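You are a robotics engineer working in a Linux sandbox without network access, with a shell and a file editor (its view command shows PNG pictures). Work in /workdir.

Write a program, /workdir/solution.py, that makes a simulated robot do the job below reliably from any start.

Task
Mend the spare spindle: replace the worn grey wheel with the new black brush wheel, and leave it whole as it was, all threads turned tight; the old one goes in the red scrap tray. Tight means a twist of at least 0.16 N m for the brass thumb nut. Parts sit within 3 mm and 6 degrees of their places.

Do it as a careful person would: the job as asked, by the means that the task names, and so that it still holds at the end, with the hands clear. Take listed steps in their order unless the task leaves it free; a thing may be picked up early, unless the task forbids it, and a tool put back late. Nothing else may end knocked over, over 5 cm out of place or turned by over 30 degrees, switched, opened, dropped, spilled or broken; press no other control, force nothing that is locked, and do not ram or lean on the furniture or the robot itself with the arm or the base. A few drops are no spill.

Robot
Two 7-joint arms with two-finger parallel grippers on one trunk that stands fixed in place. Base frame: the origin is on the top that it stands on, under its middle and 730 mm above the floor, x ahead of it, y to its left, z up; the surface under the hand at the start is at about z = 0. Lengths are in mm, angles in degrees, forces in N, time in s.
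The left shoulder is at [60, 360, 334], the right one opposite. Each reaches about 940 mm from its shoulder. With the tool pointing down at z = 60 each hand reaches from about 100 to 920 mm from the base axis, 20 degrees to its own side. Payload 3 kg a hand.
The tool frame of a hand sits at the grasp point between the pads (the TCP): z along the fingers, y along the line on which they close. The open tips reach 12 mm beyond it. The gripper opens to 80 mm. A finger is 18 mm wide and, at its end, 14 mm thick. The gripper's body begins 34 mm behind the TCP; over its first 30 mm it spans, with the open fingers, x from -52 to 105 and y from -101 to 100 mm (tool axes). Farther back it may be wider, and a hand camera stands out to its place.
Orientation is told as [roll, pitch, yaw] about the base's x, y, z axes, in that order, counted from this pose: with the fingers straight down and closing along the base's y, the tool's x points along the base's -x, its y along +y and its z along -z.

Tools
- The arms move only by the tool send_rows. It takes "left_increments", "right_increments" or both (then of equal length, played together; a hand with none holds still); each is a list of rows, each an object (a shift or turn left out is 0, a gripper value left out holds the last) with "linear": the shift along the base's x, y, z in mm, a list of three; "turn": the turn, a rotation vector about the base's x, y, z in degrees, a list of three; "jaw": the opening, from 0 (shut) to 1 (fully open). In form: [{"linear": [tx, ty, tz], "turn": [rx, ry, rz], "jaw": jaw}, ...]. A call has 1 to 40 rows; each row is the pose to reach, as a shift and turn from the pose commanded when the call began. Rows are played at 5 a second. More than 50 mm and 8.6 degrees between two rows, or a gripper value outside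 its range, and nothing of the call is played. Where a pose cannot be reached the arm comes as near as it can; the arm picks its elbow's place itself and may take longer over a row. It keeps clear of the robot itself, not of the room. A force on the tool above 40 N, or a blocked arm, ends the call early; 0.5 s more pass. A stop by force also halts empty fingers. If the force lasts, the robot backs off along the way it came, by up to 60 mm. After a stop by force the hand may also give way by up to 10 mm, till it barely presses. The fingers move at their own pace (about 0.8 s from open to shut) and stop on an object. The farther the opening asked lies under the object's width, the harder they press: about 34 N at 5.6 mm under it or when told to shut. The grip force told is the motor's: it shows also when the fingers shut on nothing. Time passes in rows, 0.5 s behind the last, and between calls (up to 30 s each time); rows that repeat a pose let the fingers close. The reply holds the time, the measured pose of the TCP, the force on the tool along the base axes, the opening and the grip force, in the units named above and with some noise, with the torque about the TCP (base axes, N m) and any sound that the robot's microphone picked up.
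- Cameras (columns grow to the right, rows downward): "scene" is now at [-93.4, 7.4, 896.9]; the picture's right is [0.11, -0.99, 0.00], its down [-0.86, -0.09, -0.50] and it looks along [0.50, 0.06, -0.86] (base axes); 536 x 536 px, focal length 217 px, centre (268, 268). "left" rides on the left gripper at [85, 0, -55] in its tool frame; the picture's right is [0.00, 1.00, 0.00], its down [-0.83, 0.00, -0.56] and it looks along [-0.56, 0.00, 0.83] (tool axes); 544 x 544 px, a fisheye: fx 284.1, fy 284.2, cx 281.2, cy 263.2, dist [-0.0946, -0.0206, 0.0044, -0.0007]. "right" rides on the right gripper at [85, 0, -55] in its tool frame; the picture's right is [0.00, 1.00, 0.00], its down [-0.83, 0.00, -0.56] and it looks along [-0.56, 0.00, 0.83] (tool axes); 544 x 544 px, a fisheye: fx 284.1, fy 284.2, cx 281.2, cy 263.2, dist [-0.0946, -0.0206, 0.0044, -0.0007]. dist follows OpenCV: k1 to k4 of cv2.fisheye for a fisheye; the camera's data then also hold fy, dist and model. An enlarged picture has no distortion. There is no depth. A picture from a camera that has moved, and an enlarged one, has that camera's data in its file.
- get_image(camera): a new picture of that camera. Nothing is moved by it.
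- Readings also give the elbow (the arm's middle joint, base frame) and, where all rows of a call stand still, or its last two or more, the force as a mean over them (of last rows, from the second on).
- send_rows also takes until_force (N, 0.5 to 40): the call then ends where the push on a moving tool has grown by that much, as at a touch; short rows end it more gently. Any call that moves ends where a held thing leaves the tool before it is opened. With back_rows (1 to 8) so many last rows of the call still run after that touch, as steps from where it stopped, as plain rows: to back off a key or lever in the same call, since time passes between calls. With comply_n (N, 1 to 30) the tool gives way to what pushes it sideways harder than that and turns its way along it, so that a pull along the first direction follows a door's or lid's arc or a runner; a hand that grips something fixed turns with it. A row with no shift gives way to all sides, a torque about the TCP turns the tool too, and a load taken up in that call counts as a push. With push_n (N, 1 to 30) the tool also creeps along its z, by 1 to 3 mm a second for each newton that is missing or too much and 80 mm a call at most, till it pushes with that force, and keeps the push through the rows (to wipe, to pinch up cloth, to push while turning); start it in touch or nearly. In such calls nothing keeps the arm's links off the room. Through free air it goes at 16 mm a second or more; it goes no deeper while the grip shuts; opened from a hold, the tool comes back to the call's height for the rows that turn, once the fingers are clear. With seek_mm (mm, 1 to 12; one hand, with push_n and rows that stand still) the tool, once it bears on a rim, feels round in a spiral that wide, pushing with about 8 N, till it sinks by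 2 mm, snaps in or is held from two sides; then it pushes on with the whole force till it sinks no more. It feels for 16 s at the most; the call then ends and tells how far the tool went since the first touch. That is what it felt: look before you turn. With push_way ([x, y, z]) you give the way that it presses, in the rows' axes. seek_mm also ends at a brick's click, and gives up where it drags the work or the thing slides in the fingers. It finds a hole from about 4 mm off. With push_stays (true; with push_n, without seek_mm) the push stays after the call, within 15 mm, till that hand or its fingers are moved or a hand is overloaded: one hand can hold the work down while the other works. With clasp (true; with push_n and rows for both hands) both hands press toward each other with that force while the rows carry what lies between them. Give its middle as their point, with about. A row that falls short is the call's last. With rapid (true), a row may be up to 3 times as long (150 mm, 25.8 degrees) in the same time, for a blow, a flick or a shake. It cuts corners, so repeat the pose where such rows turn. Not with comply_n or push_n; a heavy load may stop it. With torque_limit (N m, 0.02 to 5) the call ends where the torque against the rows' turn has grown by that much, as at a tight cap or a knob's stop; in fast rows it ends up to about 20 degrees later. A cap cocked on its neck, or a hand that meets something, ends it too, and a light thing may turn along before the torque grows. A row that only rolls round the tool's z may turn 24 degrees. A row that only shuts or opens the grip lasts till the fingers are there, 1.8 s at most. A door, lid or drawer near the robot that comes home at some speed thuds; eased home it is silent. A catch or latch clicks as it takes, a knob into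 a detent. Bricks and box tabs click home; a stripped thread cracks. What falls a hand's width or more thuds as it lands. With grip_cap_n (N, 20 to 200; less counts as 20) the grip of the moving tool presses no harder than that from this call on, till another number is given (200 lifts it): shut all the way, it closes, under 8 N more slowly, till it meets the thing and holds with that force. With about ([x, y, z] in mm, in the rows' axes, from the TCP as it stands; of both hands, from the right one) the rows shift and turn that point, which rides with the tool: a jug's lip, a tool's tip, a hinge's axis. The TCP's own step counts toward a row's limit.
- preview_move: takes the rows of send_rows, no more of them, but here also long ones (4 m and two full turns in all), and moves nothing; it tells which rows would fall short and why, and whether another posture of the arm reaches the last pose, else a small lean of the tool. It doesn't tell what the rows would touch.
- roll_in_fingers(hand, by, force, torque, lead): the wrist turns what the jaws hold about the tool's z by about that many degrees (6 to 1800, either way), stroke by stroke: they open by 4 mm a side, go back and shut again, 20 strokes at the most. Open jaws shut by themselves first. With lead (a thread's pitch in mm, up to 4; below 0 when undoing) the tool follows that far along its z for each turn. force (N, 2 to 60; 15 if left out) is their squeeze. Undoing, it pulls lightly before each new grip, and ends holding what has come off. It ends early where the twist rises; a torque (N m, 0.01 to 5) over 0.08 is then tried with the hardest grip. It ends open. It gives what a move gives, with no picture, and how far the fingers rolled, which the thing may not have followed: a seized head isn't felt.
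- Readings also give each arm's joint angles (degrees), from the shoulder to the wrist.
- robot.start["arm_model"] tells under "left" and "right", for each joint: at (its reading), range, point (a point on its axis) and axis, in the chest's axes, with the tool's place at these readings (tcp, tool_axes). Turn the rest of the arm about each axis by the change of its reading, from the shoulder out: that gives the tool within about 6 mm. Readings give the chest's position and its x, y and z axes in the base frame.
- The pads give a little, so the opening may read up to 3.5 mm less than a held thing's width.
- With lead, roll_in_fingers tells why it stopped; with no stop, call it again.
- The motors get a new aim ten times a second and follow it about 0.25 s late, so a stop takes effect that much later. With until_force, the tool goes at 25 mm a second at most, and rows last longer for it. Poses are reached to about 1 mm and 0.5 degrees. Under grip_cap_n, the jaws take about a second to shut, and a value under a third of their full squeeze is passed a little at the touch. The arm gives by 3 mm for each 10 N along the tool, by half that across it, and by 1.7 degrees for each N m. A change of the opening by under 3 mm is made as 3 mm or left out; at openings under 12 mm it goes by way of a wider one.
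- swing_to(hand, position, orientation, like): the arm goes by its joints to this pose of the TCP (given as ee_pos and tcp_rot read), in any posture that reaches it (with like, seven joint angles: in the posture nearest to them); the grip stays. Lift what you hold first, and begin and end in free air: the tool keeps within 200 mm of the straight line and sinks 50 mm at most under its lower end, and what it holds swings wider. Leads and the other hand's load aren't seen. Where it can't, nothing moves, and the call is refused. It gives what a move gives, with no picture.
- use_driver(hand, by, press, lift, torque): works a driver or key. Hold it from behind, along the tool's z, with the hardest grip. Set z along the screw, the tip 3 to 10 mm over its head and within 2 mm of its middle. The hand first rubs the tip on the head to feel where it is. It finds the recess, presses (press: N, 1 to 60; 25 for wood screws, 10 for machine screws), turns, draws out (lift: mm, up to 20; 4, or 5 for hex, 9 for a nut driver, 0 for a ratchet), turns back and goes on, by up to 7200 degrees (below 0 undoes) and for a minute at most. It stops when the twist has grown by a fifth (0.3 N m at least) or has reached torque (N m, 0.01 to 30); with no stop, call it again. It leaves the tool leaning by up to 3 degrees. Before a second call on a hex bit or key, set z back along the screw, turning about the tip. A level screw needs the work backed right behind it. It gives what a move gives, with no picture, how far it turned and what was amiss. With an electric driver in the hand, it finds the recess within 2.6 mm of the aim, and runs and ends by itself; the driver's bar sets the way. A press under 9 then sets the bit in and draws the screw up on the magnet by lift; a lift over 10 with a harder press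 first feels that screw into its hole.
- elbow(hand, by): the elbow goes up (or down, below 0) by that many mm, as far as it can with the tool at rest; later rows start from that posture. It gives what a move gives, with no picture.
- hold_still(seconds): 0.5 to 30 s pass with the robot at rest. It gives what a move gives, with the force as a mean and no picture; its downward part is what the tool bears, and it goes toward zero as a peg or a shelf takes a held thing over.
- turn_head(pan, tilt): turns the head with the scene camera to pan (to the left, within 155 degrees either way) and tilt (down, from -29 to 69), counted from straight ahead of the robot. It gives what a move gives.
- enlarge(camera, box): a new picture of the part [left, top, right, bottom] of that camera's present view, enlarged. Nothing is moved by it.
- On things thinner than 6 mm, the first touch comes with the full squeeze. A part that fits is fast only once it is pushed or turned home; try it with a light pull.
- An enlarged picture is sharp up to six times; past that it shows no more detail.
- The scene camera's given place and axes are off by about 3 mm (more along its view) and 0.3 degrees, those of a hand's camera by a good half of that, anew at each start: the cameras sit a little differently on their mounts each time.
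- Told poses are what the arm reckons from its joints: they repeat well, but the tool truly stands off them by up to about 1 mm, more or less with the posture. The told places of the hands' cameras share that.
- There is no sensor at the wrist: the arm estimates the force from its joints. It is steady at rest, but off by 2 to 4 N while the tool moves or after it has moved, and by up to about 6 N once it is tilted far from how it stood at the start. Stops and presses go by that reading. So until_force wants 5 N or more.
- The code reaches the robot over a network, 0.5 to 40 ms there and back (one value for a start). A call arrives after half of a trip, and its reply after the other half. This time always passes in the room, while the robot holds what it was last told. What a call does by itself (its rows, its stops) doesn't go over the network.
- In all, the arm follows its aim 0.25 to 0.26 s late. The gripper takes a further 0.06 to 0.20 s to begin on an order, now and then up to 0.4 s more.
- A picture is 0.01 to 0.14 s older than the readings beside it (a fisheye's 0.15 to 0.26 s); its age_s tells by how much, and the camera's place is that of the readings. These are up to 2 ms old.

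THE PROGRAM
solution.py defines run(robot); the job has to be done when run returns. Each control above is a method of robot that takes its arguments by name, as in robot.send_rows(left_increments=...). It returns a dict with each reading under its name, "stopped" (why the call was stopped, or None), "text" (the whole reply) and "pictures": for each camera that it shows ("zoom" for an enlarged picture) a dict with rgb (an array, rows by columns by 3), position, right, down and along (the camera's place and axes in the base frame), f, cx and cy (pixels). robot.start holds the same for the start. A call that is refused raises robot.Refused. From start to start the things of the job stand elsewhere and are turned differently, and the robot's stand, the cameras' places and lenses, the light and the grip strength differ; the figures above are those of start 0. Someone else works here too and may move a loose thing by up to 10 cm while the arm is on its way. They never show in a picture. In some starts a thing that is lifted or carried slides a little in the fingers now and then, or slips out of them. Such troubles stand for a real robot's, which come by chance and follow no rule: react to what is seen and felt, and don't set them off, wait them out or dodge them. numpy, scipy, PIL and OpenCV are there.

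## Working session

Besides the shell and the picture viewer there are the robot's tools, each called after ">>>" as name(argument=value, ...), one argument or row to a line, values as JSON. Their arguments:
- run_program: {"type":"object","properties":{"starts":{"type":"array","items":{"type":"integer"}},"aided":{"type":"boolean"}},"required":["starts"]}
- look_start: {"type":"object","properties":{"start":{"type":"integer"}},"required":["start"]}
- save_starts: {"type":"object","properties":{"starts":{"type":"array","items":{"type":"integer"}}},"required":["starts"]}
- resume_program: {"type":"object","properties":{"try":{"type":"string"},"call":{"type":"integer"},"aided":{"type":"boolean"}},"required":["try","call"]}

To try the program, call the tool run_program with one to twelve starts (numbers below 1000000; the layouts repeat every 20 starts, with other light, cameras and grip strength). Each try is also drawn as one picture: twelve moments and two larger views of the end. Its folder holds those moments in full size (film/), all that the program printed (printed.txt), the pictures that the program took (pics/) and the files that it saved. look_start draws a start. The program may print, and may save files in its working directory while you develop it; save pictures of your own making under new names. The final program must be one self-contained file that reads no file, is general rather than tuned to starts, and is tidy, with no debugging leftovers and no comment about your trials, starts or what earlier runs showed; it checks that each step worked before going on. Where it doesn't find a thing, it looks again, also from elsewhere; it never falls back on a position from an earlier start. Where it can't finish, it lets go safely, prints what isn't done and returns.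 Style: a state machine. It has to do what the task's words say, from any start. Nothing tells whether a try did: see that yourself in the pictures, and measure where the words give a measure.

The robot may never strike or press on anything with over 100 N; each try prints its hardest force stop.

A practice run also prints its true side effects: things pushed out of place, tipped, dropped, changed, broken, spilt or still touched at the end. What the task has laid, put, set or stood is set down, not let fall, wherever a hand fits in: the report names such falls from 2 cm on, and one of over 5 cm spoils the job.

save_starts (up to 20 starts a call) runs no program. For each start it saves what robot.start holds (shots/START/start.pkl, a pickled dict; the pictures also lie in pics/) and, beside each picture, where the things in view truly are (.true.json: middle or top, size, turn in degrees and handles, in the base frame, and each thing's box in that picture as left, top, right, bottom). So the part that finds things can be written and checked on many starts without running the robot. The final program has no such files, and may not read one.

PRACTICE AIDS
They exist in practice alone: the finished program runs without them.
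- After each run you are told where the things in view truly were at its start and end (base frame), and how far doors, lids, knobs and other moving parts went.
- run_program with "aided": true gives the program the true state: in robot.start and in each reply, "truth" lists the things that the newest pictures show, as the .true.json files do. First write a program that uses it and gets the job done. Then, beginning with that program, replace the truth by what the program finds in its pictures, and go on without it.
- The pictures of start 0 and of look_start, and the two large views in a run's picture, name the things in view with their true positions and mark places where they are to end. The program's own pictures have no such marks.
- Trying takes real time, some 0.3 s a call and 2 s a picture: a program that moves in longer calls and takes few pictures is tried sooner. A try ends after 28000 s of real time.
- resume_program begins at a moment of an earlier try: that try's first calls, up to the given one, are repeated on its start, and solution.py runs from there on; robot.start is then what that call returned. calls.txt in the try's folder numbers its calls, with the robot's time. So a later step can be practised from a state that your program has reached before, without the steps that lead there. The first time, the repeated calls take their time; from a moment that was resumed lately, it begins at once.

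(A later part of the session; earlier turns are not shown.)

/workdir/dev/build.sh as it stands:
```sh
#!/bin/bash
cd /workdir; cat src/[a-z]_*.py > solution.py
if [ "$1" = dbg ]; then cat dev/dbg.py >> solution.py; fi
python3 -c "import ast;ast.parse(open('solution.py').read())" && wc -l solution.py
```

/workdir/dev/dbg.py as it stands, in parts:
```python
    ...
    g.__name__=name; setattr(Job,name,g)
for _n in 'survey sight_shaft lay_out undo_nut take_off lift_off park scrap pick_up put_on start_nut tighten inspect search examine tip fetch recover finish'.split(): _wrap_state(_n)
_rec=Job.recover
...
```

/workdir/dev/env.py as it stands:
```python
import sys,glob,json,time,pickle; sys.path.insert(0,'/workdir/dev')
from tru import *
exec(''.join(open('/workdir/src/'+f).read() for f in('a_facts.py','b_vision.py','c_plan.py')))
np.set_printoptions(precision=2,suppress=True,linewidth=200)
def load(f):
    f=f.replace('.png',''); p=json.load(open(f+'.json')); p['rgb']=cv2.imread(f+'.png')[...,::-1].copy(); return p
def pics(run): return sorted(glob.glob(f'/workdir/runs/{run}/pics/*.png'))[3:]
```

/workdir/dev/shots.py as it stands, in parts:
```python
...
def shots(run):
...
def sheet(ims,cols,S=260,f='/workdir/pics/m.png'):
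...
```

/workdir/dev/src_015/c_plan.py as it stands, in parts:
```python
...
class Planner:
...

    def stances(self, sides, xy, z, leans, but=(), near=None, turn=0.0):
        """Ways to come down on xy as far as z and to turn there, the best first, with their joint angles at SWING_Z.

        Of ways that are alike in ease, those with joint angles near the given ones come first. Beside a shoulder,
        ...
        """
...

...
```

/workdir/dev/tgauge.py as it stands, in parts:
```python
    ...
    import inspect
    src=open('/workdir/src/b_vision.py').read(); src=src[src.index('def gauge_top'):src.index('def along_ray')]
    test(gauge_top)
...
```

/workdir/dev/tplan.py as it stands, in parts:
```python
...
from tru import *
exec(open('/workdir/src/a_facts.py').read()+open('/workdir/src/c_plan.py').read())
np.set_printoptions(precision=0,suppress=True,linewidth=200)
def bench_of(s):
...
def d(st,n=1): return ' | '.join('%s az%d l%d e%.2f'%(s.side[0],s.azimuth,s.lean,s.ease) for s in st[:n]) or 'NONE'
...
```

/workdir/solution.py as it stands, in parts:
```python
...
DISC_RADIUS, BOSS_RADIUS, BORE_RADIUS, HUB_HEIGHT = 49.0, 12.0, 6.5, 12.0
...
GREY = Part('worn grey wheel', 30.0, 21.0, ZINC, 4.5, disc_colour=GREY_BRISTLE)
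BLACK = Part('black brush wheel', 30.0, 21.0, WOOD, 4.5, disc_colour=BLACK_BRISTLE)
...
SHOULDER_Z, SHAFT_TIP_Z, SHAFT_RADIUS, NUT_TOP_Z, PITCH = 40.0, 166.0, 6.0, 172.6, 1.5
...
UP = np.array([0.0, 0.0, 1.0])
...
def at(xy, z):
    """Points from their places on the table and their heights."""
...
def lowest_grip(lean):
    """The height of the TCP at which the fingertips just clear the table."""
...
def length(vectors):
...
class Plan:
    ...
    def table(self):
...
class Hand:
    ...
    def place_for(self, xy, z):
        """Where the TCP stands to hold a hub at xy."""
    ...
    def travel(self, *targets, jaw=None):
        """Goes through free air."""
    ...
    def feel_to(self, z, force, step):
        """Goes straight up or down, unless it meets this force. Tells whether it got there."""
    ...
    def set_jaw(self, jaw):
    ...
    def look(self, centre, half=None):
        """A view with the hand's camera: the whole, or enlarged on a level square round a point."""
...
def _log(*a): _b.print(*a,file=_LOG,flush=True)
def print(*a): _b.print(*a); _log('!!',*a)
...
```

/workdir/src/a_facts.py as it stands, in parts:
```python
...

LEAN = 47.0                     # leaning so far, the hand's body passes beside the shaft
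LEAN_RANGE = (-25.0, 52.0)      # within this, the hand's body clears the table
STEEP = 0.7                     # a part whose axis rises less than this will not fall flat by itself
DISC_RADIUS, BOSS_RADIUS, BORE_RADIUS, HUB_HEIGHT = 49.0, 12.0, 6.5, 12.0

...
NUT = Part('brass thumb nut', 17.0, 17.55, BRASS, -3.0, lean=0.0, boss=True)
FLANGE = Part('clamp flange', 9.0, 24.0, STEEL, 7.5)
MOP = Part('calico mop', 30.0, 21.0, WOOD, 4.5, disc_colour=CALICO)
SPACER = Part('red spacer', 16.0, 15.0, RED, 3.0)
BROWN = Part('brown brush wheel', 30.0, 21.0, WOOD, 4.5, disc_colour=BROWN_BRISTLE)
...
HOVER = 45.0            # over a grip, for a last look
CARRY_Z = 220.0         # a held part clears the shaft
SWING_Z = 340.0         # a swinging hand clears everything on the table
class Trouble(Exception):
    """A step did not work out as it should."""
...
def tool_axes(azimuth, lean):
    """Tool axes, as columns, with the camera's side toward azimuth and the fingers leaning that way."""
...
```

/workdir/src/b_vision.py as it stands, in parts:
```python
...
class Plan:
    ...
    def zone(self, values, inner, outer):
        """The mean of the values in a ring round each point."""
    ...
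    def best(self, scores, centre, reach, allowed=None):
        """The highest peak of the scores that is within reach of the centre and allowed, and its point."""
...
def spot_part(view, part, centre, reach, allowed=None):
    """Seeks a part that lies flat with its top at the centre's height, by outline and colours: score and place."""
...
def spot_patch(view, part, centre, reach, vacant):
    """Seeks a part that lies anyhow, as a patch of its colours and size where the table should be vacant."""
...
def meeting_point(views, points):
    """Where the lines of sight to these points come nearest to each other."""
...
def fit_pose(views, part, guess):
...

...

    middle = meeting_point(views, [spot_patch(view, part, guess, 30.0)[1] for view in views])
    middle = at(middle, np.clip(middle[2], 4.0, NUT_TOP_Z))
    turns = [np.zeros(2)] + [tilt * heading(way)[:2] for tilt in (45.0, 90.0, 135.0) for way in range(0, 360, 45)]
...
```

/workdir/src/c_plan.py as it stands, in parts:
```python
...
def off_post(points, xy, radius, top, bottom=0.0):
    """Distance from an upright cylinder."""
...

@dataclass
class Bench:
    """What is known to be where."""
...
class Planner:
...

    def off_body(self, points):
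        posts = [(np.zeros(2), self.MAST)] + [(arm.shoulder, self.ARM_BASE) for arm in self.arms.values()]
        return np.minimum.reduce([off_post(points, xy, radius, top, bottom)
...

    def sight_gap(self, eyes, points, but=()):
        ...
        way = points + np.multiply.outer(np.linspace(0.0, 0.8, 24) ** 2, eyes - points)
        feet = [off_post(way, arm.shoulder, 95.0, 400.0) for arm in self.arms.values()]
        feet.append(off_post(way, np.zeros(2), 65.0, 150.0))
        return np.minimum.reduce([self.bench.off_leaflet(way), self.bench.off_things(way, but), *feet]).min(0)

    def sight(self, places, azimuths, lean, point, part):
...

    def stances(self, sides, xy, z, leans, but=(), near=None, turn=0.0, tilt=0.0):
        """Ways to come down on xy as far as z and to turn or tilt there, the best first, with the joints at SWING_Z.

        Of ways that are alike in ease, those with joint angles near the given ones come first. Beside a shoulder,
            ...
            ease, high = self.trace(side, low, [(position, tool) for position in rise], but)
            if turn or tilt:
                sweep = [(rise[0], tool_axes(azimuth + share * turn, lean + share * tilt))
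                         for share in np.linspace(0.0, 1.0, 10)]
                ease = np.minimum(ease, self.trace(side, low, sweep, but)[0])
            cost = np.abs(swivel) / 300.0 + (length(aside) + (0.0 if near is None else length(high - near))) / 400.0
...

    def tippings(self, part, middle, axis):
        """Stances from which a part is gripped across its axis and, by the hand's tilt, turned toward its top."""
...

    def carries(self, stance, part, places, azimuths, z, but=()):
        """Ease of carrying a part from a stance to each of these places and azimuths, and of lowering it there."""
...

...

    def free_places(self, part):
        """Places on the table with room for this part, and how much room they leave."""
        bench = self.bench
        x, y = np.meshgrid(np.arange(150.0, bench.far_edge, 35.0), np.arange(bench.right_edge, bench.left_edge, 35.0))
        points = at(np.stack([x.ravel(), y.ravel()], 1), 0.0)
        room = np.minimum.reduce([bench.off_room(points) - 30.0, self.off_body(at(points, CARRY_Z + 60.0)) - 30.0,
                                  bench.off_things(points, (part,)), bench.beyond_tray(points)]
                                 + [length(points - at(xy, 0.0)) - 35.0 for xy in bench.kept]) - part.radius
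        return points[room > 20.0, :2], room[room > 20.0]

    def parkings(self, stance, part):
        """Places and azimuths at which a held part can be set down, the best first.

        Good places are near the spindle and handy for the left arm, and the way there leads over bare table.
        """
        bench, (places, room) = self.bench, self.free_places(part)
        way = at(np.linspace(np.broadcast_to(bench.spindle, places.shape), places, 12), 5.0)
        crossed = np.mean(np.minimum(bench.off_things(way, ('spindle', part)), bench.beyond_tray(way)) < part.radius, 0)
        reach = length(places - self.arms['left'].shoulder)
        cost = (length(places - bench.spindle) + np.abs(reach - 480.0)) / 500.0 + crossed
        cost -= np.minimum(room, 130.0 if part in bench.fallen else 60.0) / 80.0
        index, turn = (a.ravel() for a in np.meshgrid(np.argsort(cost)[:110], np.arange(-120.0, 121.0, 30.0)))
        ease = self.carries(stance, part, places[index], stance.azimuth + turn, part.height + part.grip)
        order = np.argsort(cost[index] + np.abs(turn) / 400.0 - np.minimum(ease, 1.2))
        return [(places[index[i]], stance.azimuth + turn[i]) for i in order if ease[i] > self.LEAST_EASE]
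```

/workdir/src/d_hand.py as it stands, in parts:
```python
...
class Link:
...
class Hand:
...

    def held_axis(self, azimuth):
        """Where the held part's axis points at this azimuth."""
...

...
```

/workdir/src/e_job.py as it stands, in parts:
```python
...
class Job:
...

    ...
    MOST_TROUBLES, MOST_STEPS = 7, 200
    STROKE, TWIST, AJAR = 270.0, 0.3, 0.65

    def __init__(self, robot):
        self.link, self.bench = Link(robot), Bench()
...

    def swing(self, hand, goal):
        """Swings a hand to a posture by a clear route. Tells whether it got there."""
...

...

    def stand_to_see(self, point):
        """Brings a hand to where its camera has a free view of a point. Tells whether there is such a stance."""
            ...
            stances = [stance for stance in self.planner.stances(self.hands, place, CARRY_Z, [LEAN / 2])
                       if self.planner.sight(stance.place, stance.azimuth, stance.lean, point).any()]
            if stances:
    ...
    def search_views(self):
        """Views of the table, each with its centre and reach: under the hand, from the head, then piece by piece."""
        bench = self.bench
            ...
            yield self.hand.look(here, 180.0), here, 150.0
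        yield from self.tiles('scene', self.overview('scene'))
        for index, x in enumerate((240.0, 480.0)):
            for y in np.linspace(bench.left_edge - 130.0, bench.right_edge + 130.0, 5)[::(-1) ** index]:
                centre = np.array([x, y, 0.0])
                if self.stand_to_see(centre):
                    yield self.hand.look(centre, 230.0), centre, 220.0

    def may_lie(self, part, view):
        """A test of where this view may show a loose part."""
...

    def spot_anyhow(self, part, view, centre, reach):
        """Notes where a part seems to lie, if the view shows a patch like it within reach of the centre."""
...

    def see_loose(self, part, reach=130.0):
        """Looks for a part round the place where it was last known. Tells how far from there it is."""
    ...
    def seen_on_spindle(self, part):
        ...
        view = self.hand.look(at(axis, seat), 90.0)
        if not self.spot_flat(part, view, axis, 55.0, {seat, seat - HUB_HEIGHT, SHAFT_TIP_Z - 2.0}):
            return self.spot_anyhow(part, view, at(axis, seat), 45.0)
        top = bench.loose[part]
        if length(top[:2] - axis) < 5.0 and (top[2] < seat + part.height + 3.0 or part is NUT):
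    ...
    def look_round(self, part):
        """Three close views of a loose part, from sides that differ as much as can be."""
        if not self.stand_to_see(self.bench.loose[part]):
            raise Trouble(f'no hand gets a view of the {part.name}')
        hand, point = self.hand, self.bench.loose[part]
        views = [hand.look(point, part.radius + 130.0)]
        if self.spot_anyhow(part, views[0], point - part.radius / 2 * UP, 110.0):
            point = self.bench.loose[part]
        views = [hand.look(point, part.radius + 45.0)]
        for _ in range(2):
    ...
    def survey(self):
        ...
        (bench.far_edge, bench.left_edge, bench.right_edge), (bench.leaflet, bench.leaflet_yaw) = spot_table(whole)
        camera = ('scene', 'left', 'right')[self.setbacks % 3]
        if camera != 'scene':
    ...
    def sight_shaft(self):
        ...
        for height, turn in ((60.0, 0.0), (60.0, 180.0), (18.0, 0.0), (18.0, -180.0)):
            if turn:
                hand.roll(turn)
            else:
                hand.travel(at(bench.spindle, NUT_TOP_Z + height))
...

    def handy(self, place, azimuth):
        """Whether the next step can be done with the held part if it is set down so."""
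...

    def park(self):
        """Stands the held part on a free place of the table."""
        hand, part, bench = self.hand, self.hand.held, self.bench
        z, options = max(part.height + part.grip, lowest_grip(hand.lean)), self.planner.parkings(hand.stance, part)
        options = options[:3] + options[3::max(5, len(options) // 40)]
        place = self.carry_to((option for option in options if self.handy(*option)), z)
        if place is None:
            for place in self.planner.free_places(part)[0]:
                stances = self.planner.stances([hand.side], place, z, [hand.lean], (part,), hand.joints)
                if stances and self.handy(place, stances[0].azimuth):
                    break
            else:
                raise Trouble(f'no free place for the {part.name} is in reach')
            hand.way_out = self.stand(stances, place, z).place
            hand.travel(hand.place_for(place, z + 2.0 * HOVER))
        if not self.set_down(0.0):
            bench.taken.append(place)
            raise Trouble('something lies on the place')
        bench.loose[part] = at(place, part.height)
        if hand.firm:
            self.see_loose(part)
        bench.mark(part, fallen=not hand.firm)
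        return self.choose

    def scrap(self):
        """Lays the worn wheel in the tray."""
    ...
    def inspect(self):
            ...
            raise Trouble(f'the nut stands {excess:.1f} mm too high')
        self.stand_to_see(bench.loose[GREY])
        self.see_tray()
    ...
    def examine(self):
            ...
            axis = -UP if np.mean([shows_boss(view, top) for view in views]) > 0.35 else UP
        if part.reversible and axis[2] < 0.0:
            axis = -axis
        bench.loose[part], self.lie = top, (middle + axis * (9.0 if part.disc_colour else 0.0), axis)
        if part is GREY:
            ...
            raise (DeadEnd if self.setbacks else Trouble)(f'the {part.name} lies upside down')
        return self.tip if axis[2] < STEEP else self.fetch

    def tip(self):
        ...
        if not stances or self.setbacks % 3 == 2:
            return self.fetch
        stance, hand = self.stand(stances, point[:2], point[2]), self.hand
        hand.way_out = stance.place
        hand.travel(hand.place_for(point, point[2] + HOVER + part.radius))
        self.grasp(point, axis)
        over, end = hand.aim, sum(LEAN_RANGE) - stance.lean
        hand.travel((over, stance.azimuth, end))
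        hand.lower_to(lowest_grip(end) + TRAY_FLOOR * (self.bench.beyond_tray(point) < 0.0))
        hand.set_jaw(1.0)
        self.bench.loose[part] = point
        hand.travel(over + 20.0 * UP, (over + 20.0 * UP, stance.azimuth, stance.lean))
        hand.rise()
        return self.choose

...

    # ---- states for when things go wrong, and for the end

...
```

View /workdir/pics/m.png

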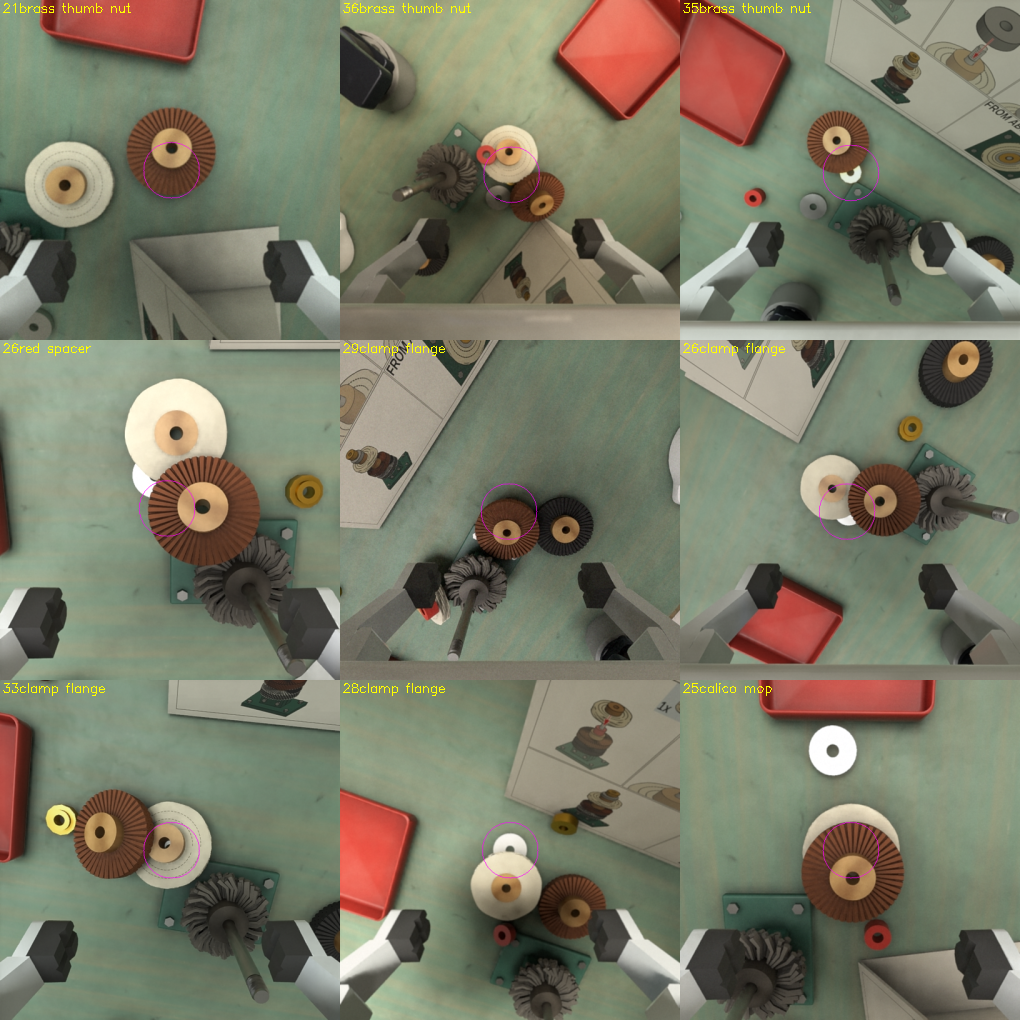

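```bash
cd /workdir && python3 - <<'EOF'
p='/workdir/src/c_plan.py'; s=open(p).read()
s=s.replace('''        feet = [off_post(way, arm.shoulder, 95.0, 400.0) for arm in self.arms.values()]
        feet.append(off_post(way, np.zeros(2), 65.0, 150.0))
        return np.minimum.reduce([self.bench.off_leaflet(way), self.bench.off_things(way, but), *feet]).min(0)
''','''        gaps = [self.bench.off_leaflet(way), self.bench.off_things(way, but), self.off_body(way, self.MAST[:1]) + 10.0]
        return np.min(gaps, (0, 1))
''')
s=s.replace('''    def off_body(self, points):
        posts = [(np.zeros(2), self.MAST)] + [(arm.shoulder, self.ARM_BASE) for arm in self.arms.values()]''','''    def off_body(self, points, mast=MAST):
        posts = [(np.zeros(2), mast)] + [(arm.shoulder, self.ARM_BASE) for arm in self.arms.values()]''')
open(p,'w').write(s)
p='/workdir/src/e_job.py'; s=open(p).read()
a=s.index("    def may_lie(self"); b=s.index("    def see_loose(self")
s=s[:a]+'''    def vacant(self, part, view, but=()):
        """A test of the points at which this view would show nothing known, so that the part may be there."""
        bench = self.bench
        others = [top for other, top in bench.loose.items() if other is not part]
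        others += [place for other, place in bench.false_leads if other is part]

        def test(points):
            return np.all([bench.off_room(at(points, 0.0)) > -10.0,
                           self.planner.sight_gap(view.position, points, (part, *but)) > 3.0]
                          + [length(points[..., :2] - place[:2]) > 25.0 for place in others], 0)

        return test

    def spot_flat(self, part, view, centre, reach, floors=(0.0,), but=('tray',)):
        """Notes where a part lies, if the view shows it flat within reach of the centre, at one of these levels."""
        vacant = self.vacant(part, view, but)
        score, top = max((spot_part(view, part, at(centre, floor + part.height), reach, vacant) for floor in floors),
                         key=lambda entry: entry[0] - 0.002 * entry[1][2])
        if score > self.SURE:
            self.bench.loose[part] = top
        return score > self.SURE

    def spot_anyhow(self, part, view, centre, reach, floor=0.0):
        """Notes where a part seems to lie, if the view shows a patch like it within reach of the centre."""
        vacant = self.vacant(part, view)
        score, middle = spot_patch(view, part, at(centre, floor + part.radius / 2), reach,
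                                   lambda points: vacant(points) & (self.bench.beyond_tray(points) > 4.0))
        if score > self.SURE:
            self.bench.loose[part] = middle
        return score > self.SURE

'''+s[b:]
s=s.replace('''        if not self.spot_flat(part, view, axis, 55.0, {seat, seat - HUB_HEIGHT, SHAFT_TIP_Z - 2.0}):
            return self.spot_anyhow(part, view, at(axis, seat), 45.0)
''','''        if not self.spot_flat(part, view, axis, 55.0, {seat, seat - HUB_HEIGHT, SHAFT_TIP_Z - 2.0}, ('spindle',)):
            return False
''')
s=s.replace('''        views = [hand.look(point, part.radius + 130.0)]
        if self.spot_anyhow(part, views[0], point - part.radius / 2 * UP, 110.0):
            point = self.bench.loose[part]
''','''        view = hand.look(point, part.radius + 130.0)
        if point[2] < 60.0 and (self.spot_flat(part, view, point, 110.0) or self.spot_anyhow(part, view, point, 110.0)):
            point = self.bench.loose[part]
''')
s=s.replace("def spot_anyhow(self, part, view, centre, reach, floor=0.0):","def spot_anyhow(self, part, view, centre, reach):").replace("at(centre, floor + part.radius / 2), reach,\n","at(centre, part.radius / 2), reach,\n")
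s=s.replace("def stand_to_see(self, point):","def stand_to_see(self, point, part):").replace("stance.lean, point).any()","stance.lean, point, part).any()")
s=s.replace("self.stand_to_see(centre)","self.stand_to_see(centre, self.part)").replace("self.stand_to_see(self.bench.loose[part])","self.stand_to_see(self.bench.loose[part], part)").replace("self.stand_to_see(bench.loose[GREY])","self.stand_to_see(bench.loose[GREY], GREY)")
open(p,'w').write(s)
p='/workdir/src/b_vision.py'; s=open(p).read()
s=s.replace('''    middle = meeting_point(views, [spot_patch(view, part, guess, 30.0)[1] for view in views])
''','''    middle = meeting_point(views, [plan.best(plan.zone(np.max(maps, 0), 0.0, part.radius), guess, 30.0)[1]
                                   for plan, maps in zip(plans, evidence)])
''')
open(p,'w').write(s)
EOF
cat > dev/x_probe.py <<'EOF'

# ======== probe ========
class Probe(Job):
    def sight_shaft(self):
        for cam in ('left','right'):
            w=self.overview(cam); list(self.tiles(cam,w))
        place=self.planner.free_places(BLACK); place=place[0][place[1].argmax()]
        place=np.array([380.,120.]) if self.bench.off_things(at([380.,120.],0))>120 else place
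        st=self.planner.stances(['left'],place,16.0,[52.0],(),tilt=-87.0)
        _b.print(place,len(st))
        self.stand(st,place,16.0); hand=self.hand; hand.travel(hand.place_for(place,70.)); hand.set_jaw(0.45)
        for lean in (47,50,53,56,60,0,-25,-29,-33,-37):
            hand.travel((at(hand.aim,70.),hand.azimuth,lean)); hand.travel(at(hand.aim,45.))
            hand.feel_to(5.0,6.0,1.5); _b.print(lean,'z %.1f'%hand.position[2],'tips %.1f'%(lowest_grip(lean)-1.5))
            hand.travel(at(hand.aim,70.))
        return None
def run(robot):
    j=_J[0]=Probe(robot); j.now=''
    try: j.run()
    except Exception: _b.print(_tb.format_exc()[-900:]); _log(_tb.format_exc())
EOF
dev/build.sh dbg; cat dev/x_probe.py >> solution.py
```

```text
1834 solution.py
```

>>> run_program(
  starts=[3],
  aided=true,
)

```text
start 3: the program ran to its end; ended at 53 s after 112 calls; force stops 0; side effects: none; picture: runs/017_start3/film.png
truly, at the start (base frame, mm): black brush wheel middle [403.0, -383.0, 15.0], turned 179.0 degrees; brown brush wheel middle [285.0, -145.0, 85.0], turned -90.0 degrees; calico mop middle [285.0, -145.0, 131.0], turned -90.0 degrees; clamp flange middle [285.0, -145.0, 151.0], turned -90.0 degrees; brass thumb nut middle [285.0, -145.0, 164.0], turned -90.0 degrees; worn grey wheel middle [285.0, -145.0, 55.0], turned -90.0 degrees; spindle scrap top [375.0, 185.0, 4.0], turned -90.0 degrees; red scrap tray middle [375.0, 185.0, 15.0], turned -90.0 degrees; leaflet middle [619.0, -228.0, 133.0], turned -93.0 degrees
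truly, at the end (base frame, mm): black brush wheel middle [403.0, -383.0, 15.0], turned 179.0 degrees; brown brush wheel middle [285.0, -145.0, 85.0], turned -90.0 degrees; calico mop middle [285.0, -145.0, 131.0], turned -90.0 degrees; clamp flange middle [285.0, -145.0, 151.0], turned -90.0 degrees; brass thumb nut middle [285.0, -145.0, 164.0], turned -90.0 degrees; worn grey wheel middle [285.0, -145.0, 55.0], turned -90.0 degrees; spindle scrap top [375.0, 185.0, 4.0], turned -90.0 degrees
[ 325. -550.] 0
sight_shaft: no stance reaches the place
[ 325. -550.] 0
sight_shaft: no stance reaches the place
[ 325. -550.] 0
sight_shaft: no stance reaches the place
[ 325. -550.] 0
sight_shaft: no stance reaches the place
[ 325. -550.] 0
sight_shaft: no stance reaches the place
[ 325. -550.] 0
sight_shaft: no stance reaches the place
[ 325. -550.] 0
sight_shaft: no stance reaches the place
[ 325. -550.] 0
sight_shaft: no stance reaches the place
Not done: the black brush wheel is not on the spindle; the worn wheel is not in the tray; the nut is not tight
```

```bash
cd /workdir && python3 - <<'EOF'
p='/workdir/dev/x_probe.py'; s=open(p).read()
a=s.index("        place=self.planner.free"); b=s.index("        _b.print(place")
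s=s[:a]+"""        for place in ([450.,20.],[400.,0.],[480.,60.],[520.,120.],[250.,40.]):
            place=np.array(place); st=self.planner.stances(['left'],place,16.0,[52.0],(),tilt=-87.0)
            _b.print(place,len(st),len(self.planner.stances(['left'],place,16.0,[52.0],())),len(self.planner.stances(['left'],place,16.0,[47.0],(),tilt=-72.0)))
            if st: break
"""+s[b:]
open(p,'w').write(s)
EOF
cat > /tmp/v.py <<'EOF'
exec(open('/workdir/dev/shots.py').read())
f=pics('017_start3')[:14]
sheet([(load(x)['rgb'],x.split('/')[-1]) for x in f[4:12]],4,260)
exec(open('/workdir/dev/tplan.py').read().split("def bench_of")[1].split("def d(")[0].join(['def bench_of','']))
b=bench_of(3); P=Planner(pickle.load(open(f'/workdir/shots/3/start.pkl','rb')),b)
for place in ([450.,20.],[400.,0.],[480.,60.],[520.,120.],[250.,40.],[300.,-300.]):
    place=np.array(place)
    print(place,[len(P.stances(P.arms,place,16.0,[l],(),tilt=t)) for l,t in((52,-87),(52,-77),(47,-72),(-25,72),(47,0))])
EOF
python3 /tmp/v.py
```

```text
[450.  20.] [2, 6, 7, 6, 16]
[400.   0.] [3, 7, 23, 19, 102]
[480.  60.] [0, 0, 0, 0, 16]
[520. 120.] [0, 6, 12, 5, 16]
[250.  40.] [1, 1, 3, 2, 24]
[ 300. -300.] [0, 0, 0, 0, 0]
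```

View /workdir/pics/m.png

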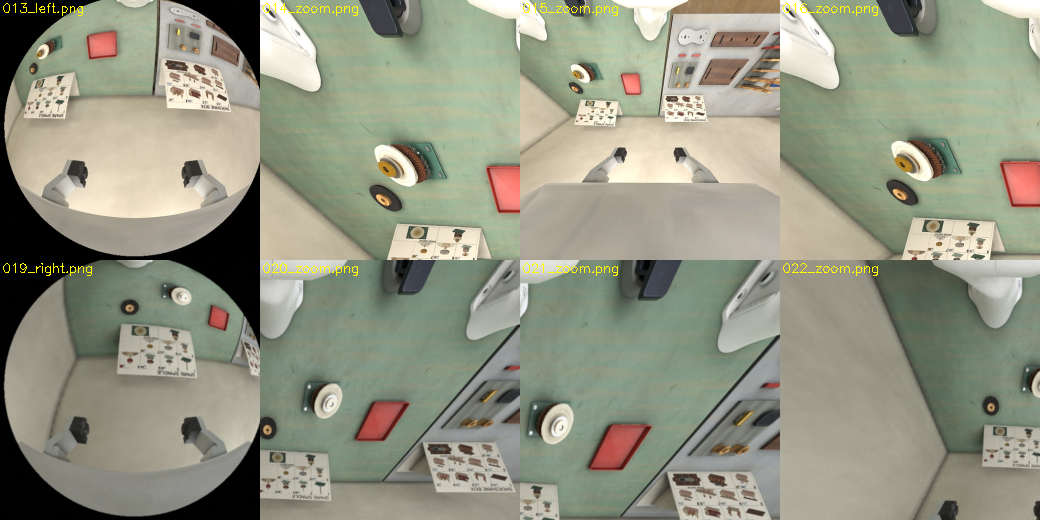

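```bash
cd /workdir && dev/build.sh dbg; cat dev/x_probe.py >> solution.py
```

```text
1834 solution.py
```

>>> run_program(
  starts=[3],
  aided=true,
)

```text
start 3: the program ran to its end; ended at 105 s after 71 calls; force stops 0; side effects: none; picture: runs/018_start3/film.png
truly, at the start (base frame, mm): black brush wheel middle [403.0, -383.0, 15.0], turned 179.0 degrees; brown brush wheel middle [285.0, -145.0, 85.0], turned -90.0 degrees; calico mop middle [285.0, -145.0, 131.0], turned -90.0 degrees; clamp flange middle [285.0, -145.0, 151.0], turned -90.0 degrees; brass thumb nut middle [285.0, -145.0, 164.0], turned -90.0 degrees; worn grey wheel middle [285.0, -145.0, 55.0], turned -90.0 degrees; spindle scrap top [375.0, 185.0, 4.0], turned -90.0 degrees; red scrap tray middle [375.0, 185.0, 15.0], turned -90.0 degrees; leaflet middle [619.0, -228.0, 133.0], turned -93.0 degrees
truly, at the end (base frame, mm): black brush wheel middle [403.0, -383.0, 15.0], turned 179.0 degrees; brown brush wheel middle [285.0, -145.0, 85.0], turned -90.0 degrees; calico mop middle [285.0, -145.0, 131.0], turned -90.0 degrees; clamp flange middle [285.0, -145.0, 151.0], turned -90.0 degrees; brass thumb nut middle [285.0, -145.0, 164.0], turned -90.0 degrees; worn grey wheel middle [285.0, -145.0, 55.0], turned -90.0 degrees; spindle scrap top [375.0, 185.0, 4.0], turned -90.0 degrees
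[450.  20.] 5 12 8
[450.  20.] 5
47 z 15.0 tips 14.8
50 z 14.6 tips 14.6
53 z 14.6 tips 14.4
56 z 18.1 tips 14.2
60 z 22.3 tips 13.8
0 z 12.4 tips 12.0
-25 z 15.0 tips 14.7
-29 z 15.1 tips 14.9
-33 z 15.5 tips 15.0
-37 z 18.4 tips 15.0
Not done: the black brush wheel is not on the spindle; the worn wheel is not in the tray; the nut is not tight
```

```bash
cd /workdir && python3 - <<'EOF'
p='/workdir/src/a_facts.py'; s=open(p).read()
s=s.replace('''LEAN_RANGE = (-25.0, 52.0)      # within this, the hand's body clears the table
STEEP = 0.7                     # a part whose axis rises less than this will not fall flat by itself
''','''LEANS = (0.0, 25.0, 50.0, -30.0)    # at these, the hand's body clears the table
''').replace("LEAN = 47.0                     # leaning","LEAN = 47.0                         # leaning")
open(p,'w').write(s)

p='/workdir/src/c_plan.py'; s=open(p).read()
a=s.index("    def tippings(self"); b=s.index("    def carries(self")
s=s[:a]+'''    def rightings(self, part, point, axis):
        """Stances for gripping a fallen part across its axis, first those that let another lean stand it upright."""
        found = []
        for stance in self.stances(self.arms, point, point[2], LEANS, (part,)):
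            cant = axis @ tool_axes(stance.azimuth, stance.lean)
            if abs(cant[1]) < 0.45 and not (part.disc_colour and cant[2] > -0.7):
                gain = min(righting(part, cant)[1], 0.85) - axis[2]
                found.append((2.0 * gain - 3.0 * abs(cant[1]) + min(stance.ease, 0.8), stance))
        return [stance for _, stance in sorted(found, key=lambda entry: -entry[0])]

'''+s[b:]
s=s.replace('''near=None, turn=0.0, tilt=0.0):
        """Ways to come down on xy as far as z and to turn or tilt there, the best first, with the joints at SWING_Z.
''','''near=None, turn=0.0):
        """Ways to come down on xy as far as z and to turn there, the best first, with the joints at SWING_Z.
''')
s=s.replace('''            if turn or tilt:
                sweep = [(rise[0], tool_axes(azimuth + share * turn, lean + share * tilt))
                         for share in np.linspace(0.0, 1.0, 10)]
''','''            if turn:
                sweep = [(rise[0], tool_axes(azimuth + angle, lean)) for angle in np.linspace(0.0, turn, 10)]
''')
a=s.index("    def free_places(self")
s=s[:a]+'''    def free_places(self, part):
        """Places on the table with room for this part, the best first, and their costs.

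        Good places are near the spindle and handy for the left arm, and the way there leads over bare table.
        """
        bench = self.bench
        x, y = np.meshgrid(np.arange(150.0, bench.far_edge, 35.0), np.arange(bench.right_edge, bench.left_edge, 35.0))
        points = at(np.stack([x.ravel(), y.ravel()], 1), 0.0)
        room = np.minimum.reduce([bench.off_room(points) - 30.0, self.off_body(at(points, CARRY_Z + 60.0)) - 30.0,
                                  bench.off_things(points, (part,)), bench.beyond_tray(points)]
                                 + [length(points - at(xy, 0.0)) - 35.0 for xy in bench.kept]) - part.radius
        places, room = points[room > 20.0, :2], room[room > 20.0]
        way = at(np.linspace(np.broadcast_to(bench.spindle, places.shape), places, 12), 5.0)
        crossed = np.mean(np.minimum(bench.off_things(way, ('spindle', part)), bench.beyond_tray(way)) < part.radius, 0)
        reach = length(places - self.arms['left'].shoulder)
        costs = (length(places - bench.spindle) + np.abs(reach - 480.0)) / 500.0 + crossed
        costs -= np.minimum(room, 130.0 if part in bench.fallen else 60.0) / 80.0
        return places[np.argsort(costs)], np.sort(costs)

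    def parkings(self, stance, part):
        """Places and azimuths to which a held part can be carried and set down, the best first."""
        places, costs = self.free_places(part)
        index, turn = (a.ravel() for a in np.meshgrid(range(min(len(places), 110)), np.arange(-120.0, 121.0, 30.0)))
        ease = self.carries(stance, part, places[index], stance.azimuth + turn, part.height + part.grip)
        order = np.argsort(costs[index] + np.abs(turn) / 400.0 - np.minimum(ease, 1.2))
        return [(places[index[i]], stance.azimuth + turn[i]) for i in order if ease[i] > self.LEAST_EASE]
'''
s=s.replace('''@dataclass
class Bench:''','''def righting(part, cant):
    """For a part whose axis lies so in the tool frame: the lean that stands it best, and how far its axis then rises."""
    rises = [(tool_axes(0.0, lean) @ cant)[2] for lean in LEANS]
    rises = np.abs(rises) if part.reversible else np.array(rises)
    return LEANS[rises.argmax()], rises.max()


@dataclass
class Bench:''')
open(p,'w').write(s)

p='/workdir/src/d_hand.py'; s=open(p).read()
a=s.index("    def held_axis(self"); b=s.index("    def swing(self")
s=s[:a]+s[b:]
open(p,'w').write(s)

p='/workdir/src/e_job.py'; s=open(p).read()
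a=s.index("    def handy(self"); b=s.index("        if not self.set_down(0.0):")
s=s[:a]+'''    def park(self):
        """Stands the held part on a free place of the table, from which the main hand can take it again."""
        hand, part, bench = self.hand, self.hand.held, self.bench
        lean = hand.lean if hand.firm else righting(part, hand.cant)[0]
        z, place = max(part.height + part.grip, lowest_grip(lean)), None

        def handy(xy):
            if part is GREY or (hand is self.main and lean == part.lean):
                return True
            return len(self.fitting_stances(part, at(xy, part.height))) > 2

        if lean == hand.lean:
            options = self.planner.parkings(hand.stance, part)
            options = options[:3] + options[3::max(5, len(options) // 40)]
            place = self.carry_to((option for option in options if handy(option[0])), z)
        if place is None:
            for place in self.planner.free_places(part)[0][::2]:
                stances = self.planner.stances([hand.side], place, z, [lean], (part,), hand.joints)
                if len(stances) > 2 and handy(place):
                    break
            else:
                raise Trouble(f'no free place for the {part.name} is in reach')
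            hand.way_out = self.stand(stances, place, z).place
            hand.travel(hand.place_for(place, z + 2.0 * HOVER))
'''+s[b:]
a=s.index("        return self.tip if axis"); b=s.index("    # ---- states for when things go wrong")
s=s[:a]+'''        return self.fetch

    def fetch(self):
        """Takes a part that leans, stands on edge or lies upside down, so as to set it down the better."""
        part, (point, axis) = self.part, self.lie
        stance, hand = self.stand(self.planner.rightings(part, point, axis), point[:2], point[2]), self.hand
        hand.way_out = stance.place
        hand.travel(hand.place_for(point, min(point[2] + HOVER + part.radius, CARRY_Z)))
        self.grasp(point, axis)
        hand.rise()
        return self.choose

'''+s[b:]
s=s.replace('''        if part.reversible and axis[2] < 0.0:
            axis = -axis
''','''        if part.reversible and axis[2] < 0.0:
            axis = -axis
''')
s=s.replace('''        yield from self.tiles('scene', self.overview('scene'))
''','''        for camera in self.CAMERAS:
            yield from self.tiles(camera, self.overview(camera))
''').replace("under the hand, from the head, then piece by piece.","under the hand, from above, then piece by piece.")
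s=s.replace("camera = ('scene', 'left', 'right')[self.setbacks % 3]","camera = self.CAMERAS[self.setbacks % 3]")
s=s.replace('''    STROKE, TWIST, AJAR = 270.0, 0.3, 0.65
''','''    STROKE, TWIST, AJAR = 270.0, 0.3, 0.65
    CAMERAS = ('scene', 'left', 'right')
''')
s=s.replace("stance, hand = self.stand(self.planner.rightings(part, point, axis), point[:2], point[2]), self.hand","stance = self.stand(self.planner.rightings(part, point, axis), point[:2], point[2])\n        hand = self.hand")
open(p,'w').write(s)
p='/workdir/dev/dbg.py'; s=open(p).read()
s=s.replace("examine tip fetch","examine fetch")
open(p,'w').write(s)
EOF
cat > dev/x_slip.py <<'EOF'

# ======== forced slips, one at a time, each followed by the program's own recovery ========
class Slip(Job):
    def survey(self):
        out=Job.survey(self)
        self.dice=np.random.default_rng(int(abs(self.link.readings['left_ee_pos'][0]*10+self.bench.spindle[0]*1000)))
        self.done=set(); return out
    def choose(self):
        b=self.bench
        out=Job.choose(self)
        if out==self.take_off and self.part is STOP_AT: return None
        return out
    def park(self):
        hand,part,b=self.hand,self.hand.held,self.bench
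        if part in self.done or part not in VICTIMS: return Job.park(self)
        self.done.add(part)
        o=self.planner.parkings(hand.stance,part); place,az=o[int(self.dice.integers(min(len(o),60)))]
        if part is not NUT and self.dice.random()<EDGE:
            st=[]
            for place in self.planner.free_places(part)[0][int(self.dice.integers(20))::3]:
                st=self.planner.stances(['left'],place,20.,[-30.],(part,),hand.joints)
                if st: break
            self.stand(st[int(self.dice.integers(min(len(st),8))):],place,20.); hand.travel(at(hand.aim,90.)); hand.travel((at(hand.aim,80.),hand.azimuth,-36.)); hand.lower_to(18.); hand.set_jaw(1.0); hand.travel(at(hand.aim,110.)); hand.rise()
            raise Trouble('forced edge '+part.name)
        way=(place-b.spindle)/length(place-b.spindle)
        r=self.dice.uniform(25,140) if not part.disc_colour else self.dice.uniform(88,140)
        hand.rise(); hand.held=None
        poses=hand.path([at(hand.aim[:2]+way*(r+25),hand.aim[2])],25.0)
        rows=[{'linear':(p[:3]-hand.aim).tolist()} for p in poses]; rows[max(0,len(rows)-3)]['jaw']=1.0
        self.link.call('send_rows',left_increments=rows); hand.aim=poses[-1][:3]
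        raise Trouble('forced slip '+part.name+' r %.0f'%r)
    def finish(self):
        self.overview('scene')
        _b.print('END',{p.name.split()[-1]:(_T[p.name]['tilt'],int(length(self.bench.loose[p][:2]-_T[p.name]['centre'][:2])) if p in self.bench.loose else None) for p in VICTIMS if p.name in _T})
VICTIMS=[NUT,FLANGE,MOP,SPACER]; STOP_AT=BROWN; EDGE=0.5
def run(robot):
    j=_J[0]=Slip(robot); j.now=''
    try: j.run()
    except Exception: _b.print(_tb.format_exc()[-900:]); _log(_tb.format_exc())
    _pickle.dump(_DATA,open('data.pkl','wb'))
EOF
dev/build.sh dbg; cat dev/x_slip.py >> solution.py
```

```text
1812 solution.py
```

>>> run_program(
  starts=[41,42],
  aided=true,
)

```text
start 41: the program ran to its end; ended at 346 s after 275 calls; force stops 0; side effects: none; picture: runs/019_start41/film.png
truly, at the start (base frame, mm): black brush wheel middle [191.0, -198.0, 15.0], turned -28.0 degrees; brown brush wheel middle [285.0, 5.0, 85.0], turned -90.0 degrees; calico mop middle [285.0, 5.0, 131.0], turned -90.0 degrees; clamp flange middle [285.0, 5.0, 151.0], turned -90.0 degrees; brass thumb nut middle [285.0, 5.0, 164.0], turned -90.0 degrees; worn grey wheel middle [285.0, 5.0, 55.0], turned -90.0 degrees; spindle scrap top [375.0, 335.0, 4.0], turned -90.0 degrees; leaflet middle [567.0, -142.0, 133.0], turned -74.0 degrees; red scrap tray middle [375.0, 335.0, 15.0], turned -90.0 degrees
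truly, at the end (base frame, mm): black brush wheel middle [191.0, -198.0, 15.0], turned -28.0 degrees; brown brush wheel middle [285.0, 5.0, 85.0], turned -90.0 degrees; calico mop middle [285.0, 5.0, 131.0], turned -90.0 degrees; clamp flange middle [356.0, -123.0, 24.0], turned 10.0 degrees; brass thumb nut middle [392.0, 100.0, 9.0], turned -87.0 degrees; worn grey wheel middle [285.0, 5.0, 55.0], turned -90.0 degrees; spindle scrap top [375.0, 335.0, 4.0], turned -90.0 degrees
park: forced slip brass thumb nut r 65
park: forced edge clamp flange
examine: that is not the clamp flange
fetch: no stance reaches the place
examine: no stance reaches the place
examine: no stance reaches the place
examine: no stance reaches the place
examine: no stance reaches the place
examine: no stance reaches the place
examine: no stance reaches the place
examine: no stance reaches the place
END {'nut': (0, 0), 'flange': (90, 460), 'mop': (0, None)}

start 42: the program ran to its end; ended at 382 s after 320 calls; force stops 0; side effects: none; picture: runs/019_start42/film.png
truly, at the start (base frame, mm): black brush wheel middle [266.0, -331.0, 15.0], turned -44.0 degrees; brown brush wheel middle [235.0, -45.0, 85.0], turned -90.0 degrees; calico mop middle [235.0, -45.0, 131.0], turned -90.0 degrees; clamp flange middle [235.0, -45.0, 151.0], turned -90.0 degrees; brass thumb nut middle [235.0, -45.0, 164.0], turned -90.0 degrees; worn grey wheel middle [235.0, -45.0, 55.0], turned -90.0 degrees; spindle scrap top [325.0, 285.0, 4.0], turned -90.0 degrees; leaflet middle [554.0, -1.0, 133.0], turned -98.0 degrees
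truly, at the end (base frame, mm): black brush wheel middle [266.0, -331.0, 15.0], turned -44.0 degrees; brown brush wheel middle [235.0, -45.0, 85.0], turned -90.0 degrees; red spacer middle [235.0, -45.0, 108.0], turned -90.0 degrees; calico mop middle [550.0, 337.0, 47.0], turned 172.0 degrees; clamp flange middle [284.0, 105.0, 5.0], turned -33.0 degrees; brass thumb nut middle [409.0, 128.0, 9.0], turned -99.0 degrees; worn grey wheel middle [235.0, -45.0, 55.0], turned -90.0 degrees; spindle scrap top [325.0, 285.0, 4.0], turned -90.0 degrees
park: forced slip brass thumb nut r 81
park: forced slip clamp flange r 80
park: forced edge calico mop
fetch: no stance reaches the place
fetch: no stance reaches the place
fetch: no stance reaches the place
fetch: no stance reaches the place
fetch: no stance reaches the place
fetch: no stance reaches the place
fetch: no stance reaches the place
fetch: no stance reaches the place
END {'nut': (0, 0), 'flange': (0, 0), 'mop': (90, 10), 'spacer': (0, None)}
```

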